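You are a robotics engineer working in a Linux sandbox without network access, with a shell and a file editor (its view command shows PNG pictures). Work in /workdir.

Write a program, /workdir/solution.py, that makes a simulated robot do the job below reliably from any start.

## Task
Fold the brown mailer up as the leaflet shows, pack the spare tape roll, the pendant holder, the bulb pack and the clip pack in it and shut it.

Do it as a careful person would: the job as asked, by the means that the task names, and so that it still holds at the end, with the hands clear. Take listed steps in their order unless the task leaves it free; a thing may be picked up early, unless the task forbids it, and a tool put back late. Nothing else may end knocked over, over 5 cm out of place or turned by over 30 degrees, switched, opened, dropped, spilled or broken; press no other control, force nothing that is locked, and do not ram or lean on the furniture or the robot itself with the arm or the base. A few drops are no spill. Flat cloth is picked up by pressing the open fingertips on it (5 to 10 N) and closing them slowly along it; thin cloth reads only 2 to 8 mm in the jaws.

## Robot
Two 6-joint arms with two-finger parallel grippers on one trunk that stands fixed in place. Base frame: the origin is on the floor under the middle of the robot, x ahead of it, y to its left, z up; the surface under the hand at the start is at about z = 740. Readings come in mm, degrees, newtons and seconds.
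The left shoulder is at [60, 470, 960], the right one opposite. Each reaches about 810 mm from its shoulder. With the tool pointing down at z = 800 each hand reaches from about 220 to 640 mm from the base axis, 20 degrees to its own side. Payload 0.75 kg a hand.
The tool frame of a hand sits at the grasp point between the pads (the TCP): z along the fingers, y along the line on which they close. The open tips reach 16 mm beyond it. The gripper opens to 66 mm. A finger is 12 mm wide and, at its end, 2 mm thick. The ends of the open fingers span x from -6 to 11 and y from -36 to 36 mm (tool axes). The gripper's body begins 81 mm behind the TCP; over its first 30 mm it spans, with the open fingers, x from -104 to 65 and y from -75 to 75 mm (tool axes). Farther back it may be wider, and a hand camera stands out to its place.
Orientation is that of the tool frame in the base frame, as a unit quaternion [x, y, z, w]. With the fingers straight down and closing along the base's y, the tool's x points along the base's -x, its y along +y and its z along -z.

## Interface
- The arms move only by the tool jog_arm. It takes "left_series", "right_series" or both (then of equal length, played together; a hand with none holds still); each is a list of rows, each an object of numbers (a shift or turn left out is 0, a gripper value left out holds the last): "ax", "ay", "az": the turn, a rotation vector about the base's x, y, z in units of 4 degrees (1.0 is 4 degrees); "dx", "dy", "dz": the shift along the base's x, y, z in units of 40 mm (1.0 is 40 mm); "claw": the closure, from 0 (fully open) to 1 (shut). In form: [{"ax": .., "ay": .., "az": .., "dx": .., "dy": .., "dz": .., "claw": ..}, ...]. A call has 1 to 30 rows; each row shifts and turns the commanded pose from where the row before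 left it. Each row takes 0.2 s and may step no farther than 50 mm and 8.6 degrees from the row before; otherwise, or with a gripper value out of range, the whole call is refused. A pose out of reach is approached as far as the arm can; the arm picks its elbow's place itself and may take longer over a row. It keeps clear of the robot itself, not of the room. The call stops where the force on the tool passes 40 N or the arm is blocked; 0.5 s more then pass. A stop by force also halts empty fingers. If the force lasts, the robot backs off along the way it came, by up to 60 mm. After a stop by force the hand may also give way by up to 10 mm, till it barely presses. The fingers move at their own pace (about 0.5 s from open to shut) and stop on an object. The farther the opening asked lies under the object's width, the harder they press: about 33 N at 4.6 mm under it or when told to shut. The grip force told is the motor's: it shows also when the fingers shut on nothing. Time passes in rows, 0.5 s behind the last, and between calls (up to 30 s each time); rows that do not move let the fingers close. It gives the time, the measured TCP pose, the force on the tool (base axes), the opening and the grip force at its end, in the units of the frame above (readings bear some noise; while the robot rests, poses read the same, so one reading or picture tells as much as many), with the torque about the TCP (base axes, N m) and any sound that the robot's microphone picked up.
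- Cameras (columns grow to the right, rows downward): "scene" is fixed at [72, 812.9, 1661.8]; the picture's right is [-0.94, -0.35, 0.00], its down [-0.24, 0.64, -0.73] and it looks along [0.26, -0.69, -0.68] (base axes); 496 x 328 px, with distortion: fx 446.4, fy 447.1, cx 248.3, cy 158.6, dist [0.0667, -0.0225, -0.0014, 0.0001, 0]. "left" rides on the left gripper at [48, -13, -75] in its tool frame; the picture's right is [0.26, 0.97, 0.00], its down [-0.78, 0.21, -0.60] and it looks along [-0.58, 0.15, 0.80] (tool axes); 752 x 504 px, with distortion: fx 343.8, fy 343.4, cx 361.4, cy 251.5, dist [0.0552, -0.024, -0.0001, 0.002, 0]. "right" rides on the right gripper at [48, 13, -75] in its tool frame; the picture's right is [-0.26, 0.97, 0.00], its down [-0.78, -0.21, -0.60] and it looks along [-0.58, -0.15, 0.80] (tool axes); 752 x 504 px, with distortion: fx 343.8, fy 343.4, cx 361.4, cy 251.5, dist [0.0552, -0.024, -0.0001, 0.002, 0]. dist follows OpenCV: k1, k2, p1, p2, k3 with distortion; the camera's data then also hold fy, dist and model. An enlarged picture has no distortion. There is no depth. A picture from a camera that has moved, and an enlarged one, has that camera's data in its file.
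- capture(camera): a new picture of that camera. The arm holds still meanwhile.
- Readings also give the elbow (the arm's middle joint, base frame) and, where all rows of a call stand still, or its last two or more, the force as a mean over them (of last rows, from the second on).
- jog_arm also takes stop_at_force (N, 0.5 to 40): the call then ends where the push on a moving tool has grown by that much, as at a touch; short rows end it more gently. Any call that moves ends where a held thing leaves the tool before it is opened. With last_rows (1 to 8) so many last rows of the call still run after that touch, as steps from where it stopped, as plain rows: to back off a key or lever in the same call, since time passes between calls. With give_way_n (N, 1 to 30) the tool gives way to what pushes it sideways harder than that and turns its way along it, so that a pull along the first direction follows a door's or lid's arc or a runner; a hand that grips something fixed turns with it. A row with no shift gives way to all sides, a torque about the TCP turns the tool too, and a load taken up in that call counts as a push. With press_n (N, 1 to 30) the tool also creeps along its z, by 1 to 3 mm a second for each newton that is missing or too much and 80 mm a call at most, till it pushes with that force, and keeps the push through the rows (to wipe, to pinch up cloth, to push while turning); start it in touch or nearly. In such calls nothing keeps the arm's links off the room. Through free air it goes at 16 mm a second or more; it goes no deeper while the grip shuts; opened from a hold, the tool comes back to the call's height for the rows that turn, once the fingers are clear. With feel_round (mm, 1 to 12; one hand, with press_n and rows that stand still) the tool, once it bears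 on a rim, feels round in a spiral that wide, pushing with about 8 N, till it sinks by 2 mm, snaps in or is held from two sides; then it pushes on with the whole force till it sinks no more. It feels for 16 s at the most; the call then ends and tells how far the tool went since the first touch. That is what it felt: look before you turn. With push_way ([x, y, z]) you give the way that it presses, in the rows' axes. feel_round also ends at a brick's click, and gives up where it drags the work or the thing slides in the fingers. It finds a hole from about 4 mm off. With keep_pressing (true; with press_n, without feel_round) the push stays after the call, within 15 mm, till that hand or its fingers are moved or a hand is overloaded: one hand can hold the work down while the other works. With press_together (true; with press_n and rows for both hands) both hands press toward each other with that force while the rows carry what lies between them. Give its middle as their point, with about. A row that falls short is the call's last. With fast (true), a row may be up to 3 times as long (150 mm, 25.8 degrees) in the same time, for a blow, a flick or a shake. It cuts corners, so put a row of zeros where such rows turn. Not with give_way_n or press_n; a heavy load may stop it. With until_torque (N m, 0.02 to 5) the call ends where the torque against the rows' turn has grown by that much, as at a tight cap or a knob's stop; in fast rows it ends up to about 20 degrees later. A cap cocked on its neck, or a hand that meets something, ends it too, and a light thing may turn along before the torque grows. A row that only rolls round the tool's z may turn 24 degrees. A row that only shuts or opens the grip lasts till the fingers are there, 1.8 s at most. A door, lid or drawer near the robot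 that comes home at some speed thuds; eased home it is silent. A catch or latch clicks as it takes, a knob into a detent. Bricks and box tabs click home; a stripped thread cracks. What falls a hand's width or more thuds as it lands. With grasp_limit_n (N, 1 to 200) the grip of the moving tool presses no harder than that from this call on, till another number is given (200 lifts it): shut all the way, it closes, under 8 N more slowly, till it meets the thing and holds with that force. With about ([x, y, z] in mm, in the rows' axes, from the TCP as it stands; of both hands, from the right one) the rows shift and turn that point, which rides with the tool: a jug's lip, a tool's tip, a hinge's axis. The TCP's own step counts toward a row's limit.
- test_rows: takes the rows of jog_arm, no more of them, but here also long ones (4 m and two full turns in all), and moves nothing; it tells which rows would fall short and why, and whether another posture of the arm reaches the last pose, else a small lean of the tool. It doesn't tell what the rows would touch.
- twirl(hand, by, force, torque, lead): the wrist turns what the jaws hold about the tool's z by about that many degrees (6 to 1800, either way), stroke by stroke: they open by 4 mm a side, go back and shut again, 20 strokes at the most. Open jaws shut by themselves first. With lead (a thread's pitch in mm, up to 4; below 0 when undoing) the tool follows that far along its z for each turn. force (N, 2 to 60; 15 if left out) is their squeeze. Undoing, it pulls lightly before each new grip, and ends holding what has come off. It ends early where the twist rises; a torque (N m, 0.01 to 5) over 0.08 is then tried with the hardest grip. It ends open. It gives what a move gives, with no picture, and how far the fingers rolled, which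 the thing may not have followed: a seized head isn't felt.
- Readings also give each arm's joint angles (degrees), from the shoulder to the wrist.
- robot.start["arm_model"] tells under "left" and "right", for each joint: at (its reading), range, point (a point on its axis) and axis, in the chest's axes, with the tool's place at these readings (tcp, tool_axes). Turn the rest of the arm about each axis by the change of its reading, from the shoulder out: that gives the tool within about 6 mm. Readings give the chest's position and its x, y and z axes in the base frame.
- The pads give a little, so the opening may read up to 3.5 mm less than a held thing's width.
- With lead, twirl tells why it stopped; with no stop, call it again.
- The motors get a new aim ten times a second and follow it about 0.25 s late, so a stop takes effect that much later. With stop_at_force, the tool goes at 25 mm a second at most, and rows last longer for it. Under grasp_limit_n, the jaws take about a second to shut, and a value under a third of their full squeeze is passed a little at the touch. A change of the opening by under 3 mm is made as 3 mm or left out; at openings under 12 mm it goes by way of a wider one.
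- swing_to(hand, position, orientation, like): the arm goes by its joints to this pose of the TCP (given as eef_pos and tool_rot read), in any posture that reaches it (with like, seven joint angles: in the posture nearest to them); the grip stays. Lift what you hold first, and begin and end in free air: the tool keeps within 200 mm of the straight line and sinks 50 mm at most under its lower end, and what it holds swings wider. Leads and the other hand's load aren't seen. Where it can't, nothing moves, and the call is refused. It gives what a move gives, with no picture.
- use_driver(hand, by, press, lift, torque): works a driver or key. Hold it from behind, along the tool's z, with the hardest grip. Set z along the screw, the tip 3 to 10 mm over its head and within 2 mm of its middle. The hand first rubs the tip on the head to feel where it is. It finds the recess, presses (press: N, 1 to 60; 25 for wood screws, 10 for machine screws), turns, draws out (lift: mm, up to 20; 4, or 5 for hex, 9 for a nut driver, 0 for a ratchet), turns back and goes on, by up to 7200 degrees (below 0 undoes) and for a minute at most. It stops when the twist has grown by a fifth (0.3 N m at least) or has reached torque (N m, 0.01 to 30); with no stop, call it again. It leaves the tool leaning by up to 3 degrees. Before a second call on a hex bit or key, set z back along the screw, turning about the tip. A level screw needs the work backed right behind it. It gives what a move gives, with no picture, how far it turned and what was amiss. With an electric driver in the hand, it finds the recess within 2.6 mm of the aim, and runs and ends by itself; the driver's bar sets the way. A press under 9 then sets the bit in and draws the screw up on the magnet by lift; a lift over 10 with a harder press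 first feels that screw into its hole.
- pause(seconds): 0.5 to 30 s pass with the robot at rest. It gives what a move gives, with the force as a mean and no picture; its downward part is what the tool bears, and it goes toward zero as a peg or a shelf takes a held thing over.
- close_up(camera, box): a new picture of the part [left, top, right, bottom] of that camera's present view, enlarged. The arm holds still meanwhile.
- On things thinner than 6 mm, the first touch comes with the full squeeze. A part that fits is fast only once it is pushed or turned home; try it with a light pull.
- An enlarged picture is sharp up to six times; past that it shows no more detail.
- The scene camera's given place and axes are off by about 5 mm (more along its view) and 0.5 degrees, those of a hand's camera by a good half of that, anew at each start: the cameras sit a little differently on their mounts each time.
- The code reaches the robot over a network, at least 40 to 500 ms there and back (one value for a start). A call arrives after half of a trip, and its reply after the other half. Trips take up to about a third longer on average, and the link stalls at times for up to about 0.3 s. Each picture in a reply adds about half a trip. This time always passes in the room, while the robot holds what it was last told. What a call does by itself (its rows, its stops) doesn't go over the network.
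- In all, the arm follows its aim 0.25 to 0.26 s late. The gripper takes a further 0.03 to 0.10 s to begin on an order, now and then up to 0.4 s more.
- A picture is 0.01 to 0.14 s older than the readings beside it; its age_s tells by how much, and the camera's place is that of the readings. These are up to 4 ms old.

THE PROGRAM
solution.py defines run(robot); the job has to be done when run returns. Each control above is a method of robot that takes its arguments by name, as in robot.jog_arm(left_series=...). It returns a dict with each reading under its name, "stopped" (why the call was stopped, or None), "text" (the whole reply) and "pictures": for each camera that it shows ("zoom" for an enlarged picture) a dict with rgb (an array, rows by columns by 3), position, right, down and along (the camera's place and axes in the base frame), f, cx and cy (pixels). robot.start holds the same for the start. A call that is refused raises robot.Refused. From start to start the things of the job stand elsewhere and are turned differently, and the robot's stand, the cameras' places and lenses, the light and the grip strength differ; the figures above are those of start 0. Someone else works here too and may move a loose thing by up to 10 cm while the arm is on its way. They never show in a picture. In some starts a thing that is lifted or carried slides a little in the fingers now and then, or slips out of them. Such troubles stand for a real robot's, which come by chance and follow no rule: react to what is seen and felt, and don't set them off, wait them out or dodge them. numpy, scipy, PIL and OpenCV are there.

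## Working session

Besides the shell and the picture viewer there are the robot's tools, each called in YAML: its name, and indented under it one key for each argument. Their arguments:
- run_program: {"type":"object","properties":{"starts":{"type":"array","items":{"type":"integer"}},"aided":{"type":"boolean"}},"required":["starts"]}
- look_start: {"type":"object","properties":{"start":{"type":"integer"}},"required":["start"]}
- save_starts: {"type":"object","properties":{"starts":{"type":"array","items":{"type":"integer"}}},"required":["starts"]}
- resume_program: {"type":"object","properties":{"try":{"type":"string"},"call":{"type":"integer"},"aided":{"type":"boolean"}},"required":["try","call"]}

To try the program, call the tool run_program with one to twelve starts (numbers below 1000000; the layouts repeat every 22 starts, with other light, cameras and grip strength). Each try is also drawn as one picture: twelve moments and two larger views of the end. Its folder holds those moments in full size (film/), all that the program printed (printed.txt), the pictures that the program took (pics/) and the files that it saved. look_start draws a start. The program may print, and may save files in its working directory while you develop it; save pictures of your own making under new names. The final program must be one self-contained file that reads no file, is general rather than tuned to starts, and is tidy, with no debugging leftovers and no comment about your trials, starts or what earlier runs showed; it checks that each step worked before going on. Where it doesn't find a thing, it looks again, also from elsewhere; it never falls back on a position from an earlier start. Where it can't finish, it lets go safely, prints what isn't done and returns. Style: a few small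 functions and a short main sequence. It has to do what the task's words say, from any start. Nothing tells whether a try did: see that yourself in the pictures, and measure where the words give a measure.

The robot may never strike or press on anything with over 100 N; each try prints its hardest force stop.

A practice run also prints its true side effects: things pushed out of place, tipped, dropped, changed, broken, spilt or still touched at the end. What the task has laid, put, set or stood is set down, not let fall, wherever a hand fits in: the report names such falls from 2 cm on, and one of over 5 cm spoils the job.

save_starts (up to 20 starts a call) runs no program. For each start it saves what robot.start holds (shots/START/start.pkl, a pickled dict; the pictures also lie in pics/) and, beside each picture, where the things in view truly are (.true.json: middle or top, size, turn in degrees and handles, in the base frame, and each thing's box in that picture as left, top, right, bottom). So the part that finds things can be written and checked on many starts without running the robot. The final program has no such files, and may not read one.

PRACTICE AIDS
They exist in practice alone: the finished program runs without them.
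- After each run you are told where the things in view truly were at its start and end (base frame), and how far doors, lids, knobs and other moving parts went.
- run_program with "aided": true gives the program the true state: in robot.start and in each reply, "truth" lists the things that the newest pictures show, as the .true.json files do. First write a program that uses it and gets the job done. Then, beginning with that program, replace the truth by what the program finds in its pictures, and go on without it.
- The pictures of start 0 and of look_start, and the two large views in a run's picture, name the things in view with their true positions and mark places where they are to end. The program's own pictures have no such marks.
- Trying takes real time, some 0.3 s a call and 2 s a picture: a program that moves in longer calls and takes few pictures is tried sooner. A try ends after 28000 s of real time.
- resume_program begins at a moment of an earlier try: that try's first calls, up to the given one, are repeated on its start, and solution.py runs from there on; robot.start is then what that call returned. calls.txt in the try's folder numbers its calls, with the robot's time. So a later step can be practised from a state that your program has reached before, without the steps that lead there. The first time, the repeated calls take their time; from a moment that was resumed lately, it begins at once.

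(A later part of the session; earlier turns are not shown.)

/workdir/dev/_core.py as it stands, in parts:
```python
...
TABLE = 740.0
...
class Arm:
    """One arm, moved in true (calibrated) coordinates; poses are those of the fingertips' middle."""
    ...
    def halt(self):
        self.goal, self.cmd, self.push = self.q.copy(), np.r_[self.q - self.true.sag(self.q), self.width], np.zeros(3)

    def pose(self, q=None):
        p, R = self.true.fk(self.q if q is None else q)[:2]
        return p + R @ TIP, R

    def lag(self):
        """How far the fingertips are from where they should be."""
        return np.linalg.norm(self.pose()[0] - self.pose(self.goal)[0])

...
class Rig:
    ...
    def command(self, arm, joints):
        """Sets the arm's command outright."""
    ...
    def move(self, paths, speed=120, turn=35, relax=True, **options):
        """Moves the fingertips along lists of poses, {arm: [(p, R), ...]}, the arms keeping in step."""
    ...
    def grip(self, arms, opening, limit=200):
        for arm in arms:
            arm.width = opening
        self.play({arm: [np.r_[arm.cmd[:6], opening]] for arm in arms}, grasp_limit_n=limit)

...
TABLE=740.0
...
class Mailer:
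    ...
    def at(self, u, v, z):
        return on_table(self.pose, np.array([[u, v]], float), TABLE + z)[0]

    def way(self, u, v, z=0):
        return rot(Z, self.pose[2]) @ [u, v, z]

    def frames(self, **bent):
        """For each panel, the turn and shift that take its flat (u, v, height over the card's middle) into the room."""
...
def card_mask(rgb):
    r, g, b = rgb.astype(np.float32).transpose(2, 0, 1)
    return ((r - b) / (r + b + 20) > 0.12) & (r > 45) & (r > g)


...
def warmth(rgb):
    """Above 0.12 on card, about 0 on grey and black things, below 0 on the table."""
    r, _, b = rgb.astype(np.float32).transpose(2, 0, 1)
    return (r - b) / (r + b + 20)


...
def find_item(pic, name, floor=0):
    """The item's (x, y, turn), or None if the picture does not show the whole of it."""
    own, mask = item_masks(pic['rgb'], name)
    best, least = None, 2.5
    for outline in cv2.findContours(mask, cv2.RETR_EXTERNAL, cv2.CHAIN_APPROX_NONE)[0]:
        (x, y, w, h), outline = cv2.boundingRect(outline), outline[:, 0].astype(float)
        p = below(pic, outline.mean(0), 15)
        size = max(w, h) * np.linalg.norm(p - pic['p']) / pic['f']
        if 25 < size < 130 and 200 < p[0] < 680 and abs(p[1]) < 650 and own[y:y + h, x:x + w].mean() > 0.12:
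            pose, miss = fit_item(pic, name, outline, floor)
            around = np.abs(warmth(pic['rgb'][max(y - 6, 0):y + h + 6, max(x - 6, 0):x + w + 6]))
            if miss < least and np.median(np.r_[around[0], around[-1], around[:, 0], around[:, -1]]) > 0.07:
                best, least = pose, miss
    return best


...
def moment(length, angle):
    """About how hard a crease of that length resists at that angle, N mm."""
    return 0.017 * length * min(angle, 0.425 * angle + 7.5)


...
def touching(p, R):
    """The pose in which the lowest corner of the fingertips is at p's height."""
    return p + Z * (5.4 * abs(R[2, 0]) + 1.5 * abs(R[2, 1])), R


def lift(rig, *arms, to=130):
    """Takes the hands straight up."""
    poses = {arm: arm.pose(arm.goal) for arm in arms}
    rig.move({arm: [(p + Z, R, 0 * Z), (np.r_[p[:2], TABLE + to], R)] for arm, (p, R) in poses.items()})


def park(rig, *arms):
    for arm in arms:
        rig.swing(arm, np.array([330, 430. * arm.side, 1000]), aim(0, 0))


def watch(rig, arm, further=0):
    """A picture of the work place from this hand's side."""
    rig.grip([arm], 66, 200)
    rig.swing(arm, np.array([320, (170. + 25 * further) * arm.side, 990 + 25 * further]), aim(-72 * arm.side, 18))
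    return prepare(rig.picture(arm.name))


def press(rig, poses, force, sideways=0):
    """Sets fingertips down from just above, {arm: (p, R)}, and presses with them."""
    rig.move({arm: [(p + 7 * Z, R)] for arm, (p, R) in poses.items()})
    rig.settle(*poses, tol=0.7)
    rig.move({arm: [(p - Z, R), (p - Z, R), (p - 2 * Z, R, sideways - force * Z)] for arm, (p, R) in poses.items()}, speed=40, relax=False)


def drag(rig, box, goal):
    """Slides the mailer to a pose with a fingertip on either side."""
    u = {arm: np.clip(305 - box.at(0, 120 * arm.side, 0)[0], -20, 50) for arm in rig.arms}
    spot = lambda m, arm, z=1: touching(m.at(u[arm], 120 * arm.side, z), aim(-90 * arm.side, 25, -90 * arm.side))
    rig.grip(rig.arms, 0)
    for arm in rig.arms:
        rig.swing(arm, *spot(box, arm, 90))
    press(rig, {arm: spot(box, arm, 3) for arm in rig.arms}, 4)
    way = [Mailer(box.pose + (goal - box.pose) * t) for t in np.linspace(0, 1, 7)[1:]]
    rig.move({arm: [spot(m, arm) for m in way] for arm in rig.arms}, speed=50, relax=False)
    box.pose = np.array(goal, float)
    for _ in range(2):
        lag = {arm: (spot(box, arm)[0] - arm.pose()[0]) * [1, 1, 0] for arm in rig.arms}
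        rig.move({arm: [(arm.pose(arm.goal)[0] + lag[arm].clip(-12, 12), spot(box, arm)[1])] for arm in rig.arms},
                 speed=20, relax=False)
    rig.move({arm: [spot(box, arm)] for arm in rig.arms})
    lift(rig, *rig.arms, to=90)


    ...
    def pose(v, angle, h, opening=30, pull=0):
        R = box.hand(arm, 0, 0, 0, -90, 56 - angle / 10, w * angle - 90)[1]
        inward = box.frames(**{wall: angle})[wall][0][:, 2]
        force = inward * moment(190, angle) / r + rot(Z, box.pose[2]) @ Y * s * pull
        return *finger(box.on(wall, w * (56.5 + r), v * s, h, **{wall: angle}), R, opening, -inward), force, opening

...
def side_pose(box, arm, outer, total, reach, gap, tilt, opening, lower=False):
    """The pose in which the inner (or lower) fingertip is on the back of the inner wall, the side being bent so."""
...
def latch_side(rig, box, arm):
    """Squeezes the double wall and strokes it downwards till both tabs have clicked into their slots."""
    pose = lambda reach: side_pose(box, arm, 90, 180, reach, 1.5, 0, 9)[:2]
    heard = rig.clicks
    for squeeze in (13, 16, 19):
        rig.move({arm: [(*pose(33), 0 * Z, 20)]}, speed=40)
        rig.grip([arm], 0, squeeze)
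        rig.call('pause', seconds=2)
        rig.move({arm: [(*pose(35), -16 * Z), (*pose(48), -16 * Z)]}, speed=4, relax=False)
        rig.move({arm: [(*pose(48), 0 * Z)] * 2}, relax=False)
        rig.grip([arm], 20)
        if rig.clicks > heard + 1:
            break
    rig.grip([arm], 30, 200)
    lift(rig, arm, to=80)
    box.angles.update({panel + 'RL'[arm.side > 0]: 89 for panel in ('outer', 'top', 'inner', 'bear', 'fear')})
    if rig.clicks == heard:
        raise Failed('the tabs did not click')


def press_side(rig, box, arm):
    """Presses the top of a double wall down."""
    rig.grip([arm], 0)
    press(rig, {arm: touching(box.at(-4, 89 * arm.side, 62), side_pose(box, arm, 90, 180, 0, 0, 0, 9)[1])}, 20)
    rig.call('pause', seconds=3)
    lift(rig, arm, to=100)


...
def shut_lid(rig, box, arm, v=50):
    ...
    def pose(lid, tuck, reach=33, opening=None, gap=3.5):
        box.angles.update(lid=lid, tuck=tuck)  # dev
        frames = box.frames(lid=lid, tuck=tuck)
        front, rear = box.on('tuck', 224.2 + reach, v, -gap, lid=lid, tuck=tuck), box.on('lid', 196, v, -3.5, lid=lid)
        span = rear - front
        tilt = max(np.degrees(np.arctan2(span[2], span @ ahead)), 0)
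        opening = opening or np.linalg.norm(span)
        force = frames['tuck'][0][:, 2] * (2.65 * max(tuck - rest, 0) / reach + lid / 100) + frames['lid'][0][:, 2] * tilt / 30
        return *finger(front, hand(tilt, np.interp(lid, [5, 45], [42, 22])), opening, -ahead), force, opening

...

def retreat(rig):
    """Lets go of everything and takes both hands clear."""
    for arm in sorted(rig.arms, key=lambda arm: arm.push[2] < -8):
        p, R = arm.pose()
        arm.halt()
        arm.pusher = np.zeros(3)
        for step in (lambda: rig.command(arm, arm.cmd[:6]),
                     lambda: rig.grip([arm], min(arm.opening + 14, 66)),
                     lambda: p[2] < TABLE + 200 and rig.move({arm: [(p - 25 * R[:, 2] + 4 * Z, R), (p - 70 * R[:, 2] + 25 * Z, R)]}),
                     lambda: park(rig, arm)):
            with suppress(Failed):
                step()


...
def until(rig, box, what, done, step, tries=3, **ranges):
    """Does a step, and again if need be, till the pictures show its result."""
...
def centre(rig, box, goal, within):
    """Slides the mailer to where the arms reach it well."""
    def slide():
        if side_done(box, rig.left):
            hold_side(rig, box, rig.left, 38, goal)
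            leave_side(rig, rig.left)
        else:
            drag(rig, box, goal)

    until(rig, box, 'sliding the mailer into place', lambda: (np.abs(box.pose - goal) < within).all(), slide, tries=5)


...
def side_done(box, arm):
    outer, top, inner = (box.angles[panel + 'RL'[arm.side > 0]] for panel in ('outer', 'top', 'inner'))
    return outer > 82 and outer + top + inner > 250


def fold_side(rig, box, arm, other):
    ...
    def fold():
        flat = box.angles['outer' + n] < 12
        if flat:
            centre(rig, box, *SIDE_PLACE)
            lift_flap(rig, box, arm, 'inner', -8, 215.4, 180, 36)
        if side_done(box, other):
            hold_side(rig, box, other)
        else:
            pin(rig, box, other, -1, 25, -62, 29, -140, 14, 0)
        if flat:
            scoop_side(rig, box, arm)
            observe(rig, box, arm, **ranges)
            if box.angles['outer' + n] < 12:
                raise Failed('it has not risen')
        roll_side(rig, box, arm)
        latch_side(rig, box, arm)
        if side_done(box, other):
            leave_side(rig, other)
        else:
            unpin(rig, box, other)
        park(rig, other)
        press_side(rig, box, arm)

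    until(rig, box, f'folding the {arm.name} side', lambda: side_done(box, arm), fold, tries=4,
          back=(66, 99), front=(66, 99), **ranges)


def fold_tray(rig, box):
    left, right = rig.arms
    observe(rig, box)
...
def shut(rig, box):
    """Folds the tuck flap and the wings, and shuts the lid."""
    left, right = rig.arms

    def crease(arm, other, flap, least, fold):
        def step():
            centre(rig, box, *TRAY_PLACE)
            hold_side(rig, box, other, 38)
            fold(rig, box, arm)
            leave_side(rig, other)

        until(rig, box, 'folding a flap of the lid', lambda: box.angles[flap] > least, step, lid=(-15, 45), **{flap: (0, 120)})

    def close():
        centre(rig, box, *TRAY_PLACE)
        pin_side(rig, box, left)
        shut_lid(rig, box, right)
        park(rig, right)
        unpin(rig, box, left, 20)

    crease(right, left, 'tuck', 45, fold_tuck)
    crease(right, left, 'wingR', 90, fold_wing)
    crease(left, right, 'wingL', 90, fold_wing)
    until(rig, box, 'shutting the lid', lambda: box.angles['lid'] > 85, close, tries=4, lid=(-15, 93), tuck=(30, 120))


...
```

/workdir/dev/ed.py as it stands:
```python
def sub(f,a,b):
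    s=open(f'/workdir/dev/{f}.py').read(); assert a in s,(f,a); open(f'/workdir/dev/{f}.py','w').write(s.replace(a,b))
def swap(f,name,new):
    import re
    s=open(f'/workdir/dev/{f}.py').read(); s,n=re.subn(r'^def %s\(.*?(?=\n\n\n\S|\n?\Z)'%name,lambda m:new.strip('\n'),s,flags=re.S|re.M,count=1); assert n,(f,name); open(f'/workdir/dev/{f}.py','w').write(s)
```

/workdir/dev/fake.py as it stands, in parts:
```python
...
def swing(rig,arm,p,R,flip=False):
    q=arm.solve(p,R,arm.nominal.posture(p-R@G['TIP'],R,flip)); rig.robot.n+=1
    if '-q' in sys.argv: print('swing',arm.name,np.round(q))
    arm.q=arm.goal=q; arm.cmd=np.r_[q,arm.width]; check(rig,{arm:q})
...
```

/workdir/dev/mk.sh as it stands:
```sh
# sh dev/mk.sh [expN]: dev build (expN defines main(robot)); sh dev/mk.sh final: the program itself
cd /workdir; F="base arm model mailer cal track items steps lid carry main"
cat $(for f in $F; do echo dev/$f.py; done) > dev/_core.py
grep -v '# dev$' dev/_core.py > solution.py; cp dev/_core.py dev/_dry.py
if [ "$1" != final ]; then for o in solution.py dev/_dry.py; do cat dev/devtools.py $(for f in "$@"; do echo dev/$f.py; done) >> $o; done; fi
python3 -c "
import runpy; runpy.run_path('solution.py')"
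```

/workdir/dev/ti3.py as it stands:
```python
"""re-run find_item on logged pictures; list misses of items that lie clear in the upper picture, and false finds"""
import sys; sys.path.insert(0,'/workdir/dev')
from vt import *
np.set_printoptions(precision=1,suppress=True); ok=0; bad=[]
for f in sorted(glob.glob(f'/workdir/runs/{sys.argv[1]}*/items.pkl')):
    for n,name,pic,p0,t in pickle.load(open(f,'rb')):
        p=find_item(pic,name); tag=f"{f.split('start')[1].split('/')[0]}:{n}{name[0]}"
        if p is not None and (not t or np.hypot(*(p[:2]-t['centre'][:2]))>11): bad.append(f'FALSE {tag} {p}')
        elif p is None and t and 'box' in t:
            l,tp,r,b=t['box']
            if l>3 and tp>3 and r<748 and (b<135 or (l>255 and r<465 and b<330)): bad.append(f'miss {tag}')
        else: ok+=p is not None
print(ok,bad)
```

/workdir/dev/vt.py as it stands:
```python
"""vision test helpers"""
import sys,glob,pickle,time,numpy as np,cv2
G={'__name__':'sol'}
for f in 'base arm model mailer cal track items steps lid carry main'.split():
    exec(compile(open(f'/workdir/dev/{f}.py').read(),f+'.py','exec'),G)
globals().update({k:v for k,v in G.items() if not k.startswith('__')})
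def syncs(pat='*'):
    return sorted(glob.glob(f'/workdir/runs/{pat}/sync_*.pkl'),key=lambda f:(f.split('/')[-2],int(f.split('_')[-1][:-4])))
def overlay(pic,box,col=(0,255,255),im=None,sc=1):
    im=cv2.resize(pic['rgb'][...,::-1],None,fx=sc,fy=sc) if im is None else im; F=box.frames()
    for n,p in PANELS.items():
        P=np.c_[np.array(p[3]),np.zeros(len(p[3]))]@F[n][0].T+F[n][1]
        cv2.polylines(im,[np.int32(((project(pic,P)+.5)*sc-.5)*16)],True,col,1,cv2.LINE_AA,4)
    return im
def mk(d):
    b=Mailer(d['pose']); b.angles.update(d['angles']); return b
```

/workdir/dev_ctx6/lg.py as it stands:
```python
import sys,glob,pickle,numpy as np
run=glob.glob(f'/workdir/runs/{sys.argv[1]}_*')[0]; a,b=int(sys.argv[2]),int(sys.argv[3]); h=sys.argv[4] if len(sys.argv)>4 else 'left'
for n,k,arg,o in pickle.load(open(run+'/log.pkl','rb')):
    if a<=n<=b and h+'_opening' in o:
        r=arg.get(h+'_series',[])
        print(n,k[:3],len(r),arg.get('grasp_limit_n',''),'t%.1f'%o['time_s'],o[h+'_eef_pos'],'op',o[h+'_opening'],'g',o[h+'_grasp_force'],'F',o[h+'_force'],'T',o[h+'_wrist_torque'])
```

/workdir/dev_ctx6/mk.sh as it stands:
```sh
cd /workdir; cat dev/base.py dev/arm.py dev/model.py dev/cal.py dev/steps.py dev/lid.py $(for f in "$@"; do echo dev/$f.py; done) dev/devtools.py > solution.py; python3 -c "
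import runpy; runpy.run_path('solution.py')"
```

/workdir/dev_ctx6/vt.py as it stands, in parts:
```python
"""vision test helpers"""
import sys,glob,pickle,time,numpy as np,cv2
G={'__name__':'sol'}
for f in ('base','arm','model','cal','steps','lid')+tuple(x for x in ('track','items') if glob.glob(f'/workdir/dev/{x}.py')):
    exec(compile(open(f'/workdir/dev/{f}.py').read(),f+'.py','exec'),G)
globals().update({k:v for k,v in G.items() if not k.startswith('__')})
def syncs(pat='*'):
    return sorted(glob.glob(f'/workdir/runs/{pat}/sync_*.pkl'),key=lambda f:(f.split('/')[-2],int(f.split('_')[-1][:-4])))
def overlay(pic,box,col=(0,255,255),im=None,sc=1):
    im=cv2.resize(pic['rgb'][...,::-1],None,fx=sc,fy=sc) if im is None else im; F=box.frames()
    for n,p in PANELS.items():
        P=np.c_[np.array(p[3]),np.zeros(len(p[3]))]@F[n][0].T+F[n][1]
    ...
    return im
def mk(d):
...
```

```bash
cd /workdir && for h in l r; do python3 dev/lg.py 065 2 140 204 $h | grep "drag\|lift" | cut -c1-120; done; python3 dev/lg.py 065 2 70 80 l | cut -c1-130; grep "tape roll" runs/065_start2/dev.txt | head -5
```

```text
140 drag:791 jog 1 [328,431,261] lag [-2,1,1] op 0.0 F [3,-1,1] M[385,-14]-30t0 
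141 drag:793 swi 0 [431,99,92] lag [101,-331,-168] op 0.0 F [-6,4,1] M[385,-14]-30t0 
148 drag:796 jog 12 [326,134,2] lag [4,2,0] op 0.0 F [7,-3,0] M[371,2]-16t0 
149 drag:800 jog 2 [320,133,1] lag [2,4,-1] op 0.0 F [5,-3,0] M[372,3]-15t0 
150 drag:800 jog 1 [321,131,1] lag [1,3,0] op 0.0 F [-6,6,8] M[373,2]-15t0 
151 drag:802 jog 3 [320,133,1] lag [-2,1,0] op 0.0 F [0,0,1] M[373,2]-15t0 
152 lift:765 jog 7 [322,132,90] lag [0,0,0] op 0.0 F [-2,2,-1] M[373,2]-15t0 
161 drag:791 jog 1 [329,431,261] lag [-1,1,1] op 0.0 F [4,0,0] M[373,2]-15t0 
162 drag:793 swi 0 [386,122,92] lag [56,-308,-168] op 0.0 F [-4,3,1] M[373,2]-15t0 
170 drag:796 jog 12 [323,133,1] lag [1,1,0] op 0.0 F [6,-3,-2] M[366,7]-10t0 
171 drag:800 jog 1 [321,130,2] lag [0,-1,0] op 0.0 F [0,1,-1] M[366,7]-10t0 
172 drag:800 jog 1 [319,133,1] lag [-3,1,0] op 0.0 F [4,-4,-2] M[365,6]-11t0 
173 drag:802 jog 3 [320,132,1] lag [-2,1,0] op 0.0 F [0,1,4] M[365,5]-11t0 
174 lift:765 jog 7 [321,130,91] lag [-1,-2,1] op 0.0 F [2,-4,-1] M[365,5]-11t0 
183 drag:791 jog 1 [329,431,261] lag [-1,1,1] op 0.0 F [4,0,0] M[365,5]-11t0 
184 drag:793 swi 0 [370,125,92] lag [40,-305,-168] op 0.0 F [-4,3,2] M[365,5]-11t0 
190 drag:796 jog 6 [324,135,1] lag [2,3,0] op 0.0 F [6,-2,-1] M[358,9]-7t0 
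191 drag:800 jog 1 [321,132,1] lag [1,4,-1] op 0.0 F [-7,10,14] M[358,9]-7t0 
192 drag:800 jog 1 [322,131,1] lag [1,2,-1] op 0.0 F [-6,6,10] M[358,8]-7t0 
193 drag:802 jog 3 [321,133,1] lag [-1,1,0] op 0.0 F [1,0,1] M[358,9]-7t0 
194 lift:765 jog 7 [325,130,92] lag [3,-1,2] op 0.0 F [2,-1,0] M[358,9]-7t0 
203 drag:791 jog 1 [329,431,261] lag [-1,1,1] op 0.0 F [4,-2,0] M[358,9]-7t0 
204 drag:793 swi 0 [354,129,91] lag [24,-301,-169] op 0.0 F [-3,3,1] M[358,9]-7t0 
140 drag:791 jog 1 [329,-431,261] lag [-1,-1,1] op 0.0 F [4,0,0] M[385,-14]-30t0 
142 drag:793 swi 0 [309,-109,90] lag [-21,321,-170] op 0.0 F [0,1,2] M[385,-14]-30t0 
148 drag:796 jog 12 [323,-107,4] lag [-3,1,2] op 0.0 F [-6,-4,10] M[371,2]-16t0 
149 drag:800 jog 2 [326,-107,4] lag [-4,2,2] op 0.0 F [-8,-3,11] M[372,3]-15t0 
150 drag:800 jog 1 [327,-109,3] lag [-3,1,2] op 0.0 F [2,5,1] M[373,2]-15t0 
151 drag:802 jog 3 [327,-109,4] lag [1,0,2] op 0.0 F [0,-1,6] M[373,2]-15t0 
152 lift:765 jog 7 [328,-108,90] lag [2,0,0] op 0.0 F [2,1,0] M[373,2]-15t0 
161 drag:791 jog 1 [329,-431,261] lag [-1,-1,1] op 0.0 F [4,0,1] M[373,2]-15t0 
163 drag:793 swi 0 [327,-109,92] lag [-3,321,-168] op 0.0 F [-3,-2,2] M[373,2]-15t0 
170 drag:796 jog 12 [327,-108,4] lag [1,0,2] op 0.0 F [-4,-4,9] M[366,7]-10t0 
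171 drag:800 jog 1 [326,-108,4] lag [1,1,2] op 0.0 F [5,3,1] M[366,7]-10t0 
172 drag:800 jog 1 [326,-109,3] lag [1,0,2] op 0.0 F [6,5,0] M[365,6]-11t0 
173 drag:802 jog 3 [325,-109,3] lag [-1,-1,2] op 0.0 F [-2,-2,4] M[365,5]-11t0 
174 lift:765 jog 7 [328,-108,91] lag [2,0,1] op 0.0 F [4,2,0] M[365,5]-11t0 
183 drag:791 jog 1 [329,-432,261] lag [-1,-2,1] op 0.0 F [4,1,0] M[365,5]-11t0 
185 drag:793 swi 0 [326,-110,92] lag [-4,320,-168] op 0.0 F [-3,-4,2] M[365,5]-11t0 
190 drag:796 jog 6 [326,-108,3] lag [0,0,2] op 0.0 F [-5,-6,11] M[358,9]-7t0 
191 drag:800 jog 1 [326,-108,4] lag [0,1,2] op 0.0 F [-7,-4,12] M[358,9]-7t0 
192 drag:800 jog 1 [326,-110,4] lag [-1,-1,2] op 0.0 F [5,5,0] M[358,8]-7t0 
193 drag:802 jog 3 [327,-109,3] lag [1,0,2] op 0.0 F [0,-2,6] M[358,9]-7t0 
194 lift:765 jog 7 [327,-108,91] lag [0,1,1] op 0.0 F [2,1,-1] M[358,9]-7t0 
203 drag:791 jog 1 [328,-431,261] lag [-2,-1,1] op 0.0 F [4,0,1] M[358,9]-7t0 
70 take:1169 jog 4 [345,217,38] lag [1,1,-1] op 65.8 F [0,0,-1] M[385,-14]-30t0 
71 take:1170 jog 3 [345,217,39] lag [0,0,0] op 65.8 F [0,-2,0] M[385,-14]-30t0 
72 take:1171 jog 5 [343,218,8] lag [-2,2,1] op 65.8 F [-3,2,-1] M[385,-14]-30t0 
73 take:1172 jog 1 [343,218,8] lag [-1,1,1] op 48.4 F [-3,2,0] M[385,-14]-30t0 
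74 take:1173 jog 3 [346,215,20] lag [2,-1,1] op 48.4 F [1,-1,-2] M[385,-14]-30t0 
75 put_aside:1203 jog 15 [360,384,19] lag [-10,-96,0] op 18.3 F [-2,0,0] M[385,-14]-30t0 row 9 (left hand): the held thing left th
76 put_aside:1203 swi 0 [362,392,19] lag [-8,-88,0] op 1.7 F [4,-1,-4] M[385,-14]-30t0 
77 put_aside:1203 jog 6 [368,482,19] lag [-2,2,0] op 0.0 F [-3,0,-2] M[385,-14]-30t0 
78 retreat:1248 swi 0 [368,482,19] lag [0,0,0] op 0.0 F [0,0,-1] M[385,-14]-30t0 
79 retreat:1248 jog 1 [369,482,19] lag [1,0,0] op 13.9 F [-1,0,-2] M[385,-14]-30t0 
80 retreat:1248 jog 7 [370,481,114] lag [1,0,1] op 13.9 F [2,0,1] M[385,-14]-30t0 
49 item tape roll [344.9 214.8  -1.7] e [ 2.9 -3.2 -0. ]
69 item tape roll [344.3 216.4  -3.3] e [ 2.3 -1.6 -0. ]
77 the tape roll is not in the grip
88 item tape roll [354.9 329.6 -12.6] e [ 2.9 -2.4 -0. ]
92 item tape roll [354.4 330.1  -2. ] e [ 2.4 -1.9 -0. ]
```

```bash
cd /workdir && python3 - <<'E'
import sys; sys.path.insert(0,'dev')
from ed import *
sub('items','''            around = np.abs(warmth(pic['rgb'][max(y - 6, 0):y + h + 6, max(x - 6, 0):x + w + 6]))
            if miss < least and np.median(np.r_[around[0], around[-1], around[:, 0], around[:, -1]]) > 0.07:
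''','''            patch = pic['rgb'][max(y - 6, 0):y + h + 6, max(x - 6, 0):x + w + 6]
            ground = (patch[..., 1] > 1.1 * patch[..., 0]) | card_mask(patch)
            if miss < least and np.r_[ground[0], ground[-1], ground[:, 0], ground[:, -1]].mean() > 0.5:
''')
sub('lid','''        frames = box.frames(lid=lid, tuck=tuck)
''','')
sub('lid','''        force = frames['tuck'][0][:, 2] * (2.65 * max(tuck - rest, 0) / reach + lid / 100) + frames['lid'][0][:, 2] * tilt / 30
''','''        force = box.frames(lid=lid)['lid'][0][:, 2] * moment(166, max(lid, 0)) / 90
''')
swap('main','retreat','''
def retreat(rig):
    """Lets go of everything and takes both hands clear; one that holds the mailer down goes last."""
    for arm in sorted(rig.arms, key=Arm.pressing):
        for step in (let_go, back_off, park):
            with suppress(Failed):
                step(rig, arm)
''')
sub('arm','''    def lag(self):''','''    def pressing(self):
        return self.push[2] < -8

    def lag(self):''')
sub('steps','''def watch(rig''','''def let_go(rig, arm):
    arm.pusher = np.zeros(3)
    if arm.pressing():
        return lift(rig, arm, to=arm.pose()[0][2] - TABLE + 15)
    arm.halt()
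    rig.command(arm, arm.cmd[:6])
    if arm.opening > 1:
        rig.grip([arm], min(arm.opening + 14, 66))


def back_off(rig, arm):
    p, R = arm.pose(arm.goal)
    if p[2] < TABLE + 200:
        rig.move({arm: [(p - 25 * R[:, 2] + 4 * Z, R), (p - 70 * R[:, 2] + 25 * Z, R)]})


def watch(rig''')
sub('steps',"for arm in rig.arms}, 4)","for arm in rig.arms}, 9)")
sub('main',"slide, tries=5)","slide, tries=8)")
sub('steps',"for squeeze in (13, 16, 19):","for squeeze in (14, 17, 20, 20):")
sub('steps','''    press(rig, {arm: touching(box.at(-4, 89 * arm.side, 62), side_pose(box, arm, 90, 180, 0, 0, 0, 9)[1])}, 20)
''','''    p, R = touching(box.at(-4, 87.5 * arm.side, 62), side_pose(box, arm, 90, 180, 0, 0, 0, 9)[1])
    rig.swing(arm, p + 60 * Z, R)
    press(rig, {arm: (p, R)}, 20, box.way(0, -arm.side))
''')
sub('main','''        park(rig, other)
        press_side(rig, box, arm)

    until(rig, box, f'folding the {arm.name} side', lambda: side_done(box, arm), fold, tries=4,
          back=(66, 99), front=(66, 99), **ranges)
''','''        park(rig, other)

    until(rig, box, f'folding the {arm.name} side', lambda: side_done(box, arm), fold, tries=4,
          back=(66, 99), front=(66, 99), **ranges)
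    box.angles.update({'top' + n: 80, 'inner' + n: 99})
    with suppress(Failed):
        until(rig, box, 'pressing the side down', lambda: box.angles['top' + n] > 90, lambda: press_side(rig, box, arm),
              **{'top' + n: (75, 99), 'inner' + n: (81, 105)})
''')
sub('steps',"    lift(rig, arm, to=80)\n","    lift(rig, arm, to=100)\n")
sub('main',"box.angles['lid'] > 85","box.angles['lid'] > 86")
E
sh dev/mk.sh; python3 dev/fake.py | cut -c1-150 | grep -v "latch_side\|finger"; python3 dev/ti3.py 06
```

```text
The mailer is folded, packed and shut.
dry ok, rows 1613
  pin:832 rcam-lid-1 rrail-lid-1 rrail-wingR-1
  unpin:837 rcam-lid-1 rrail-lid0 rrail-wingR0 hands-2
  turn_wall:901 lcam-wingL-3
174 []
```

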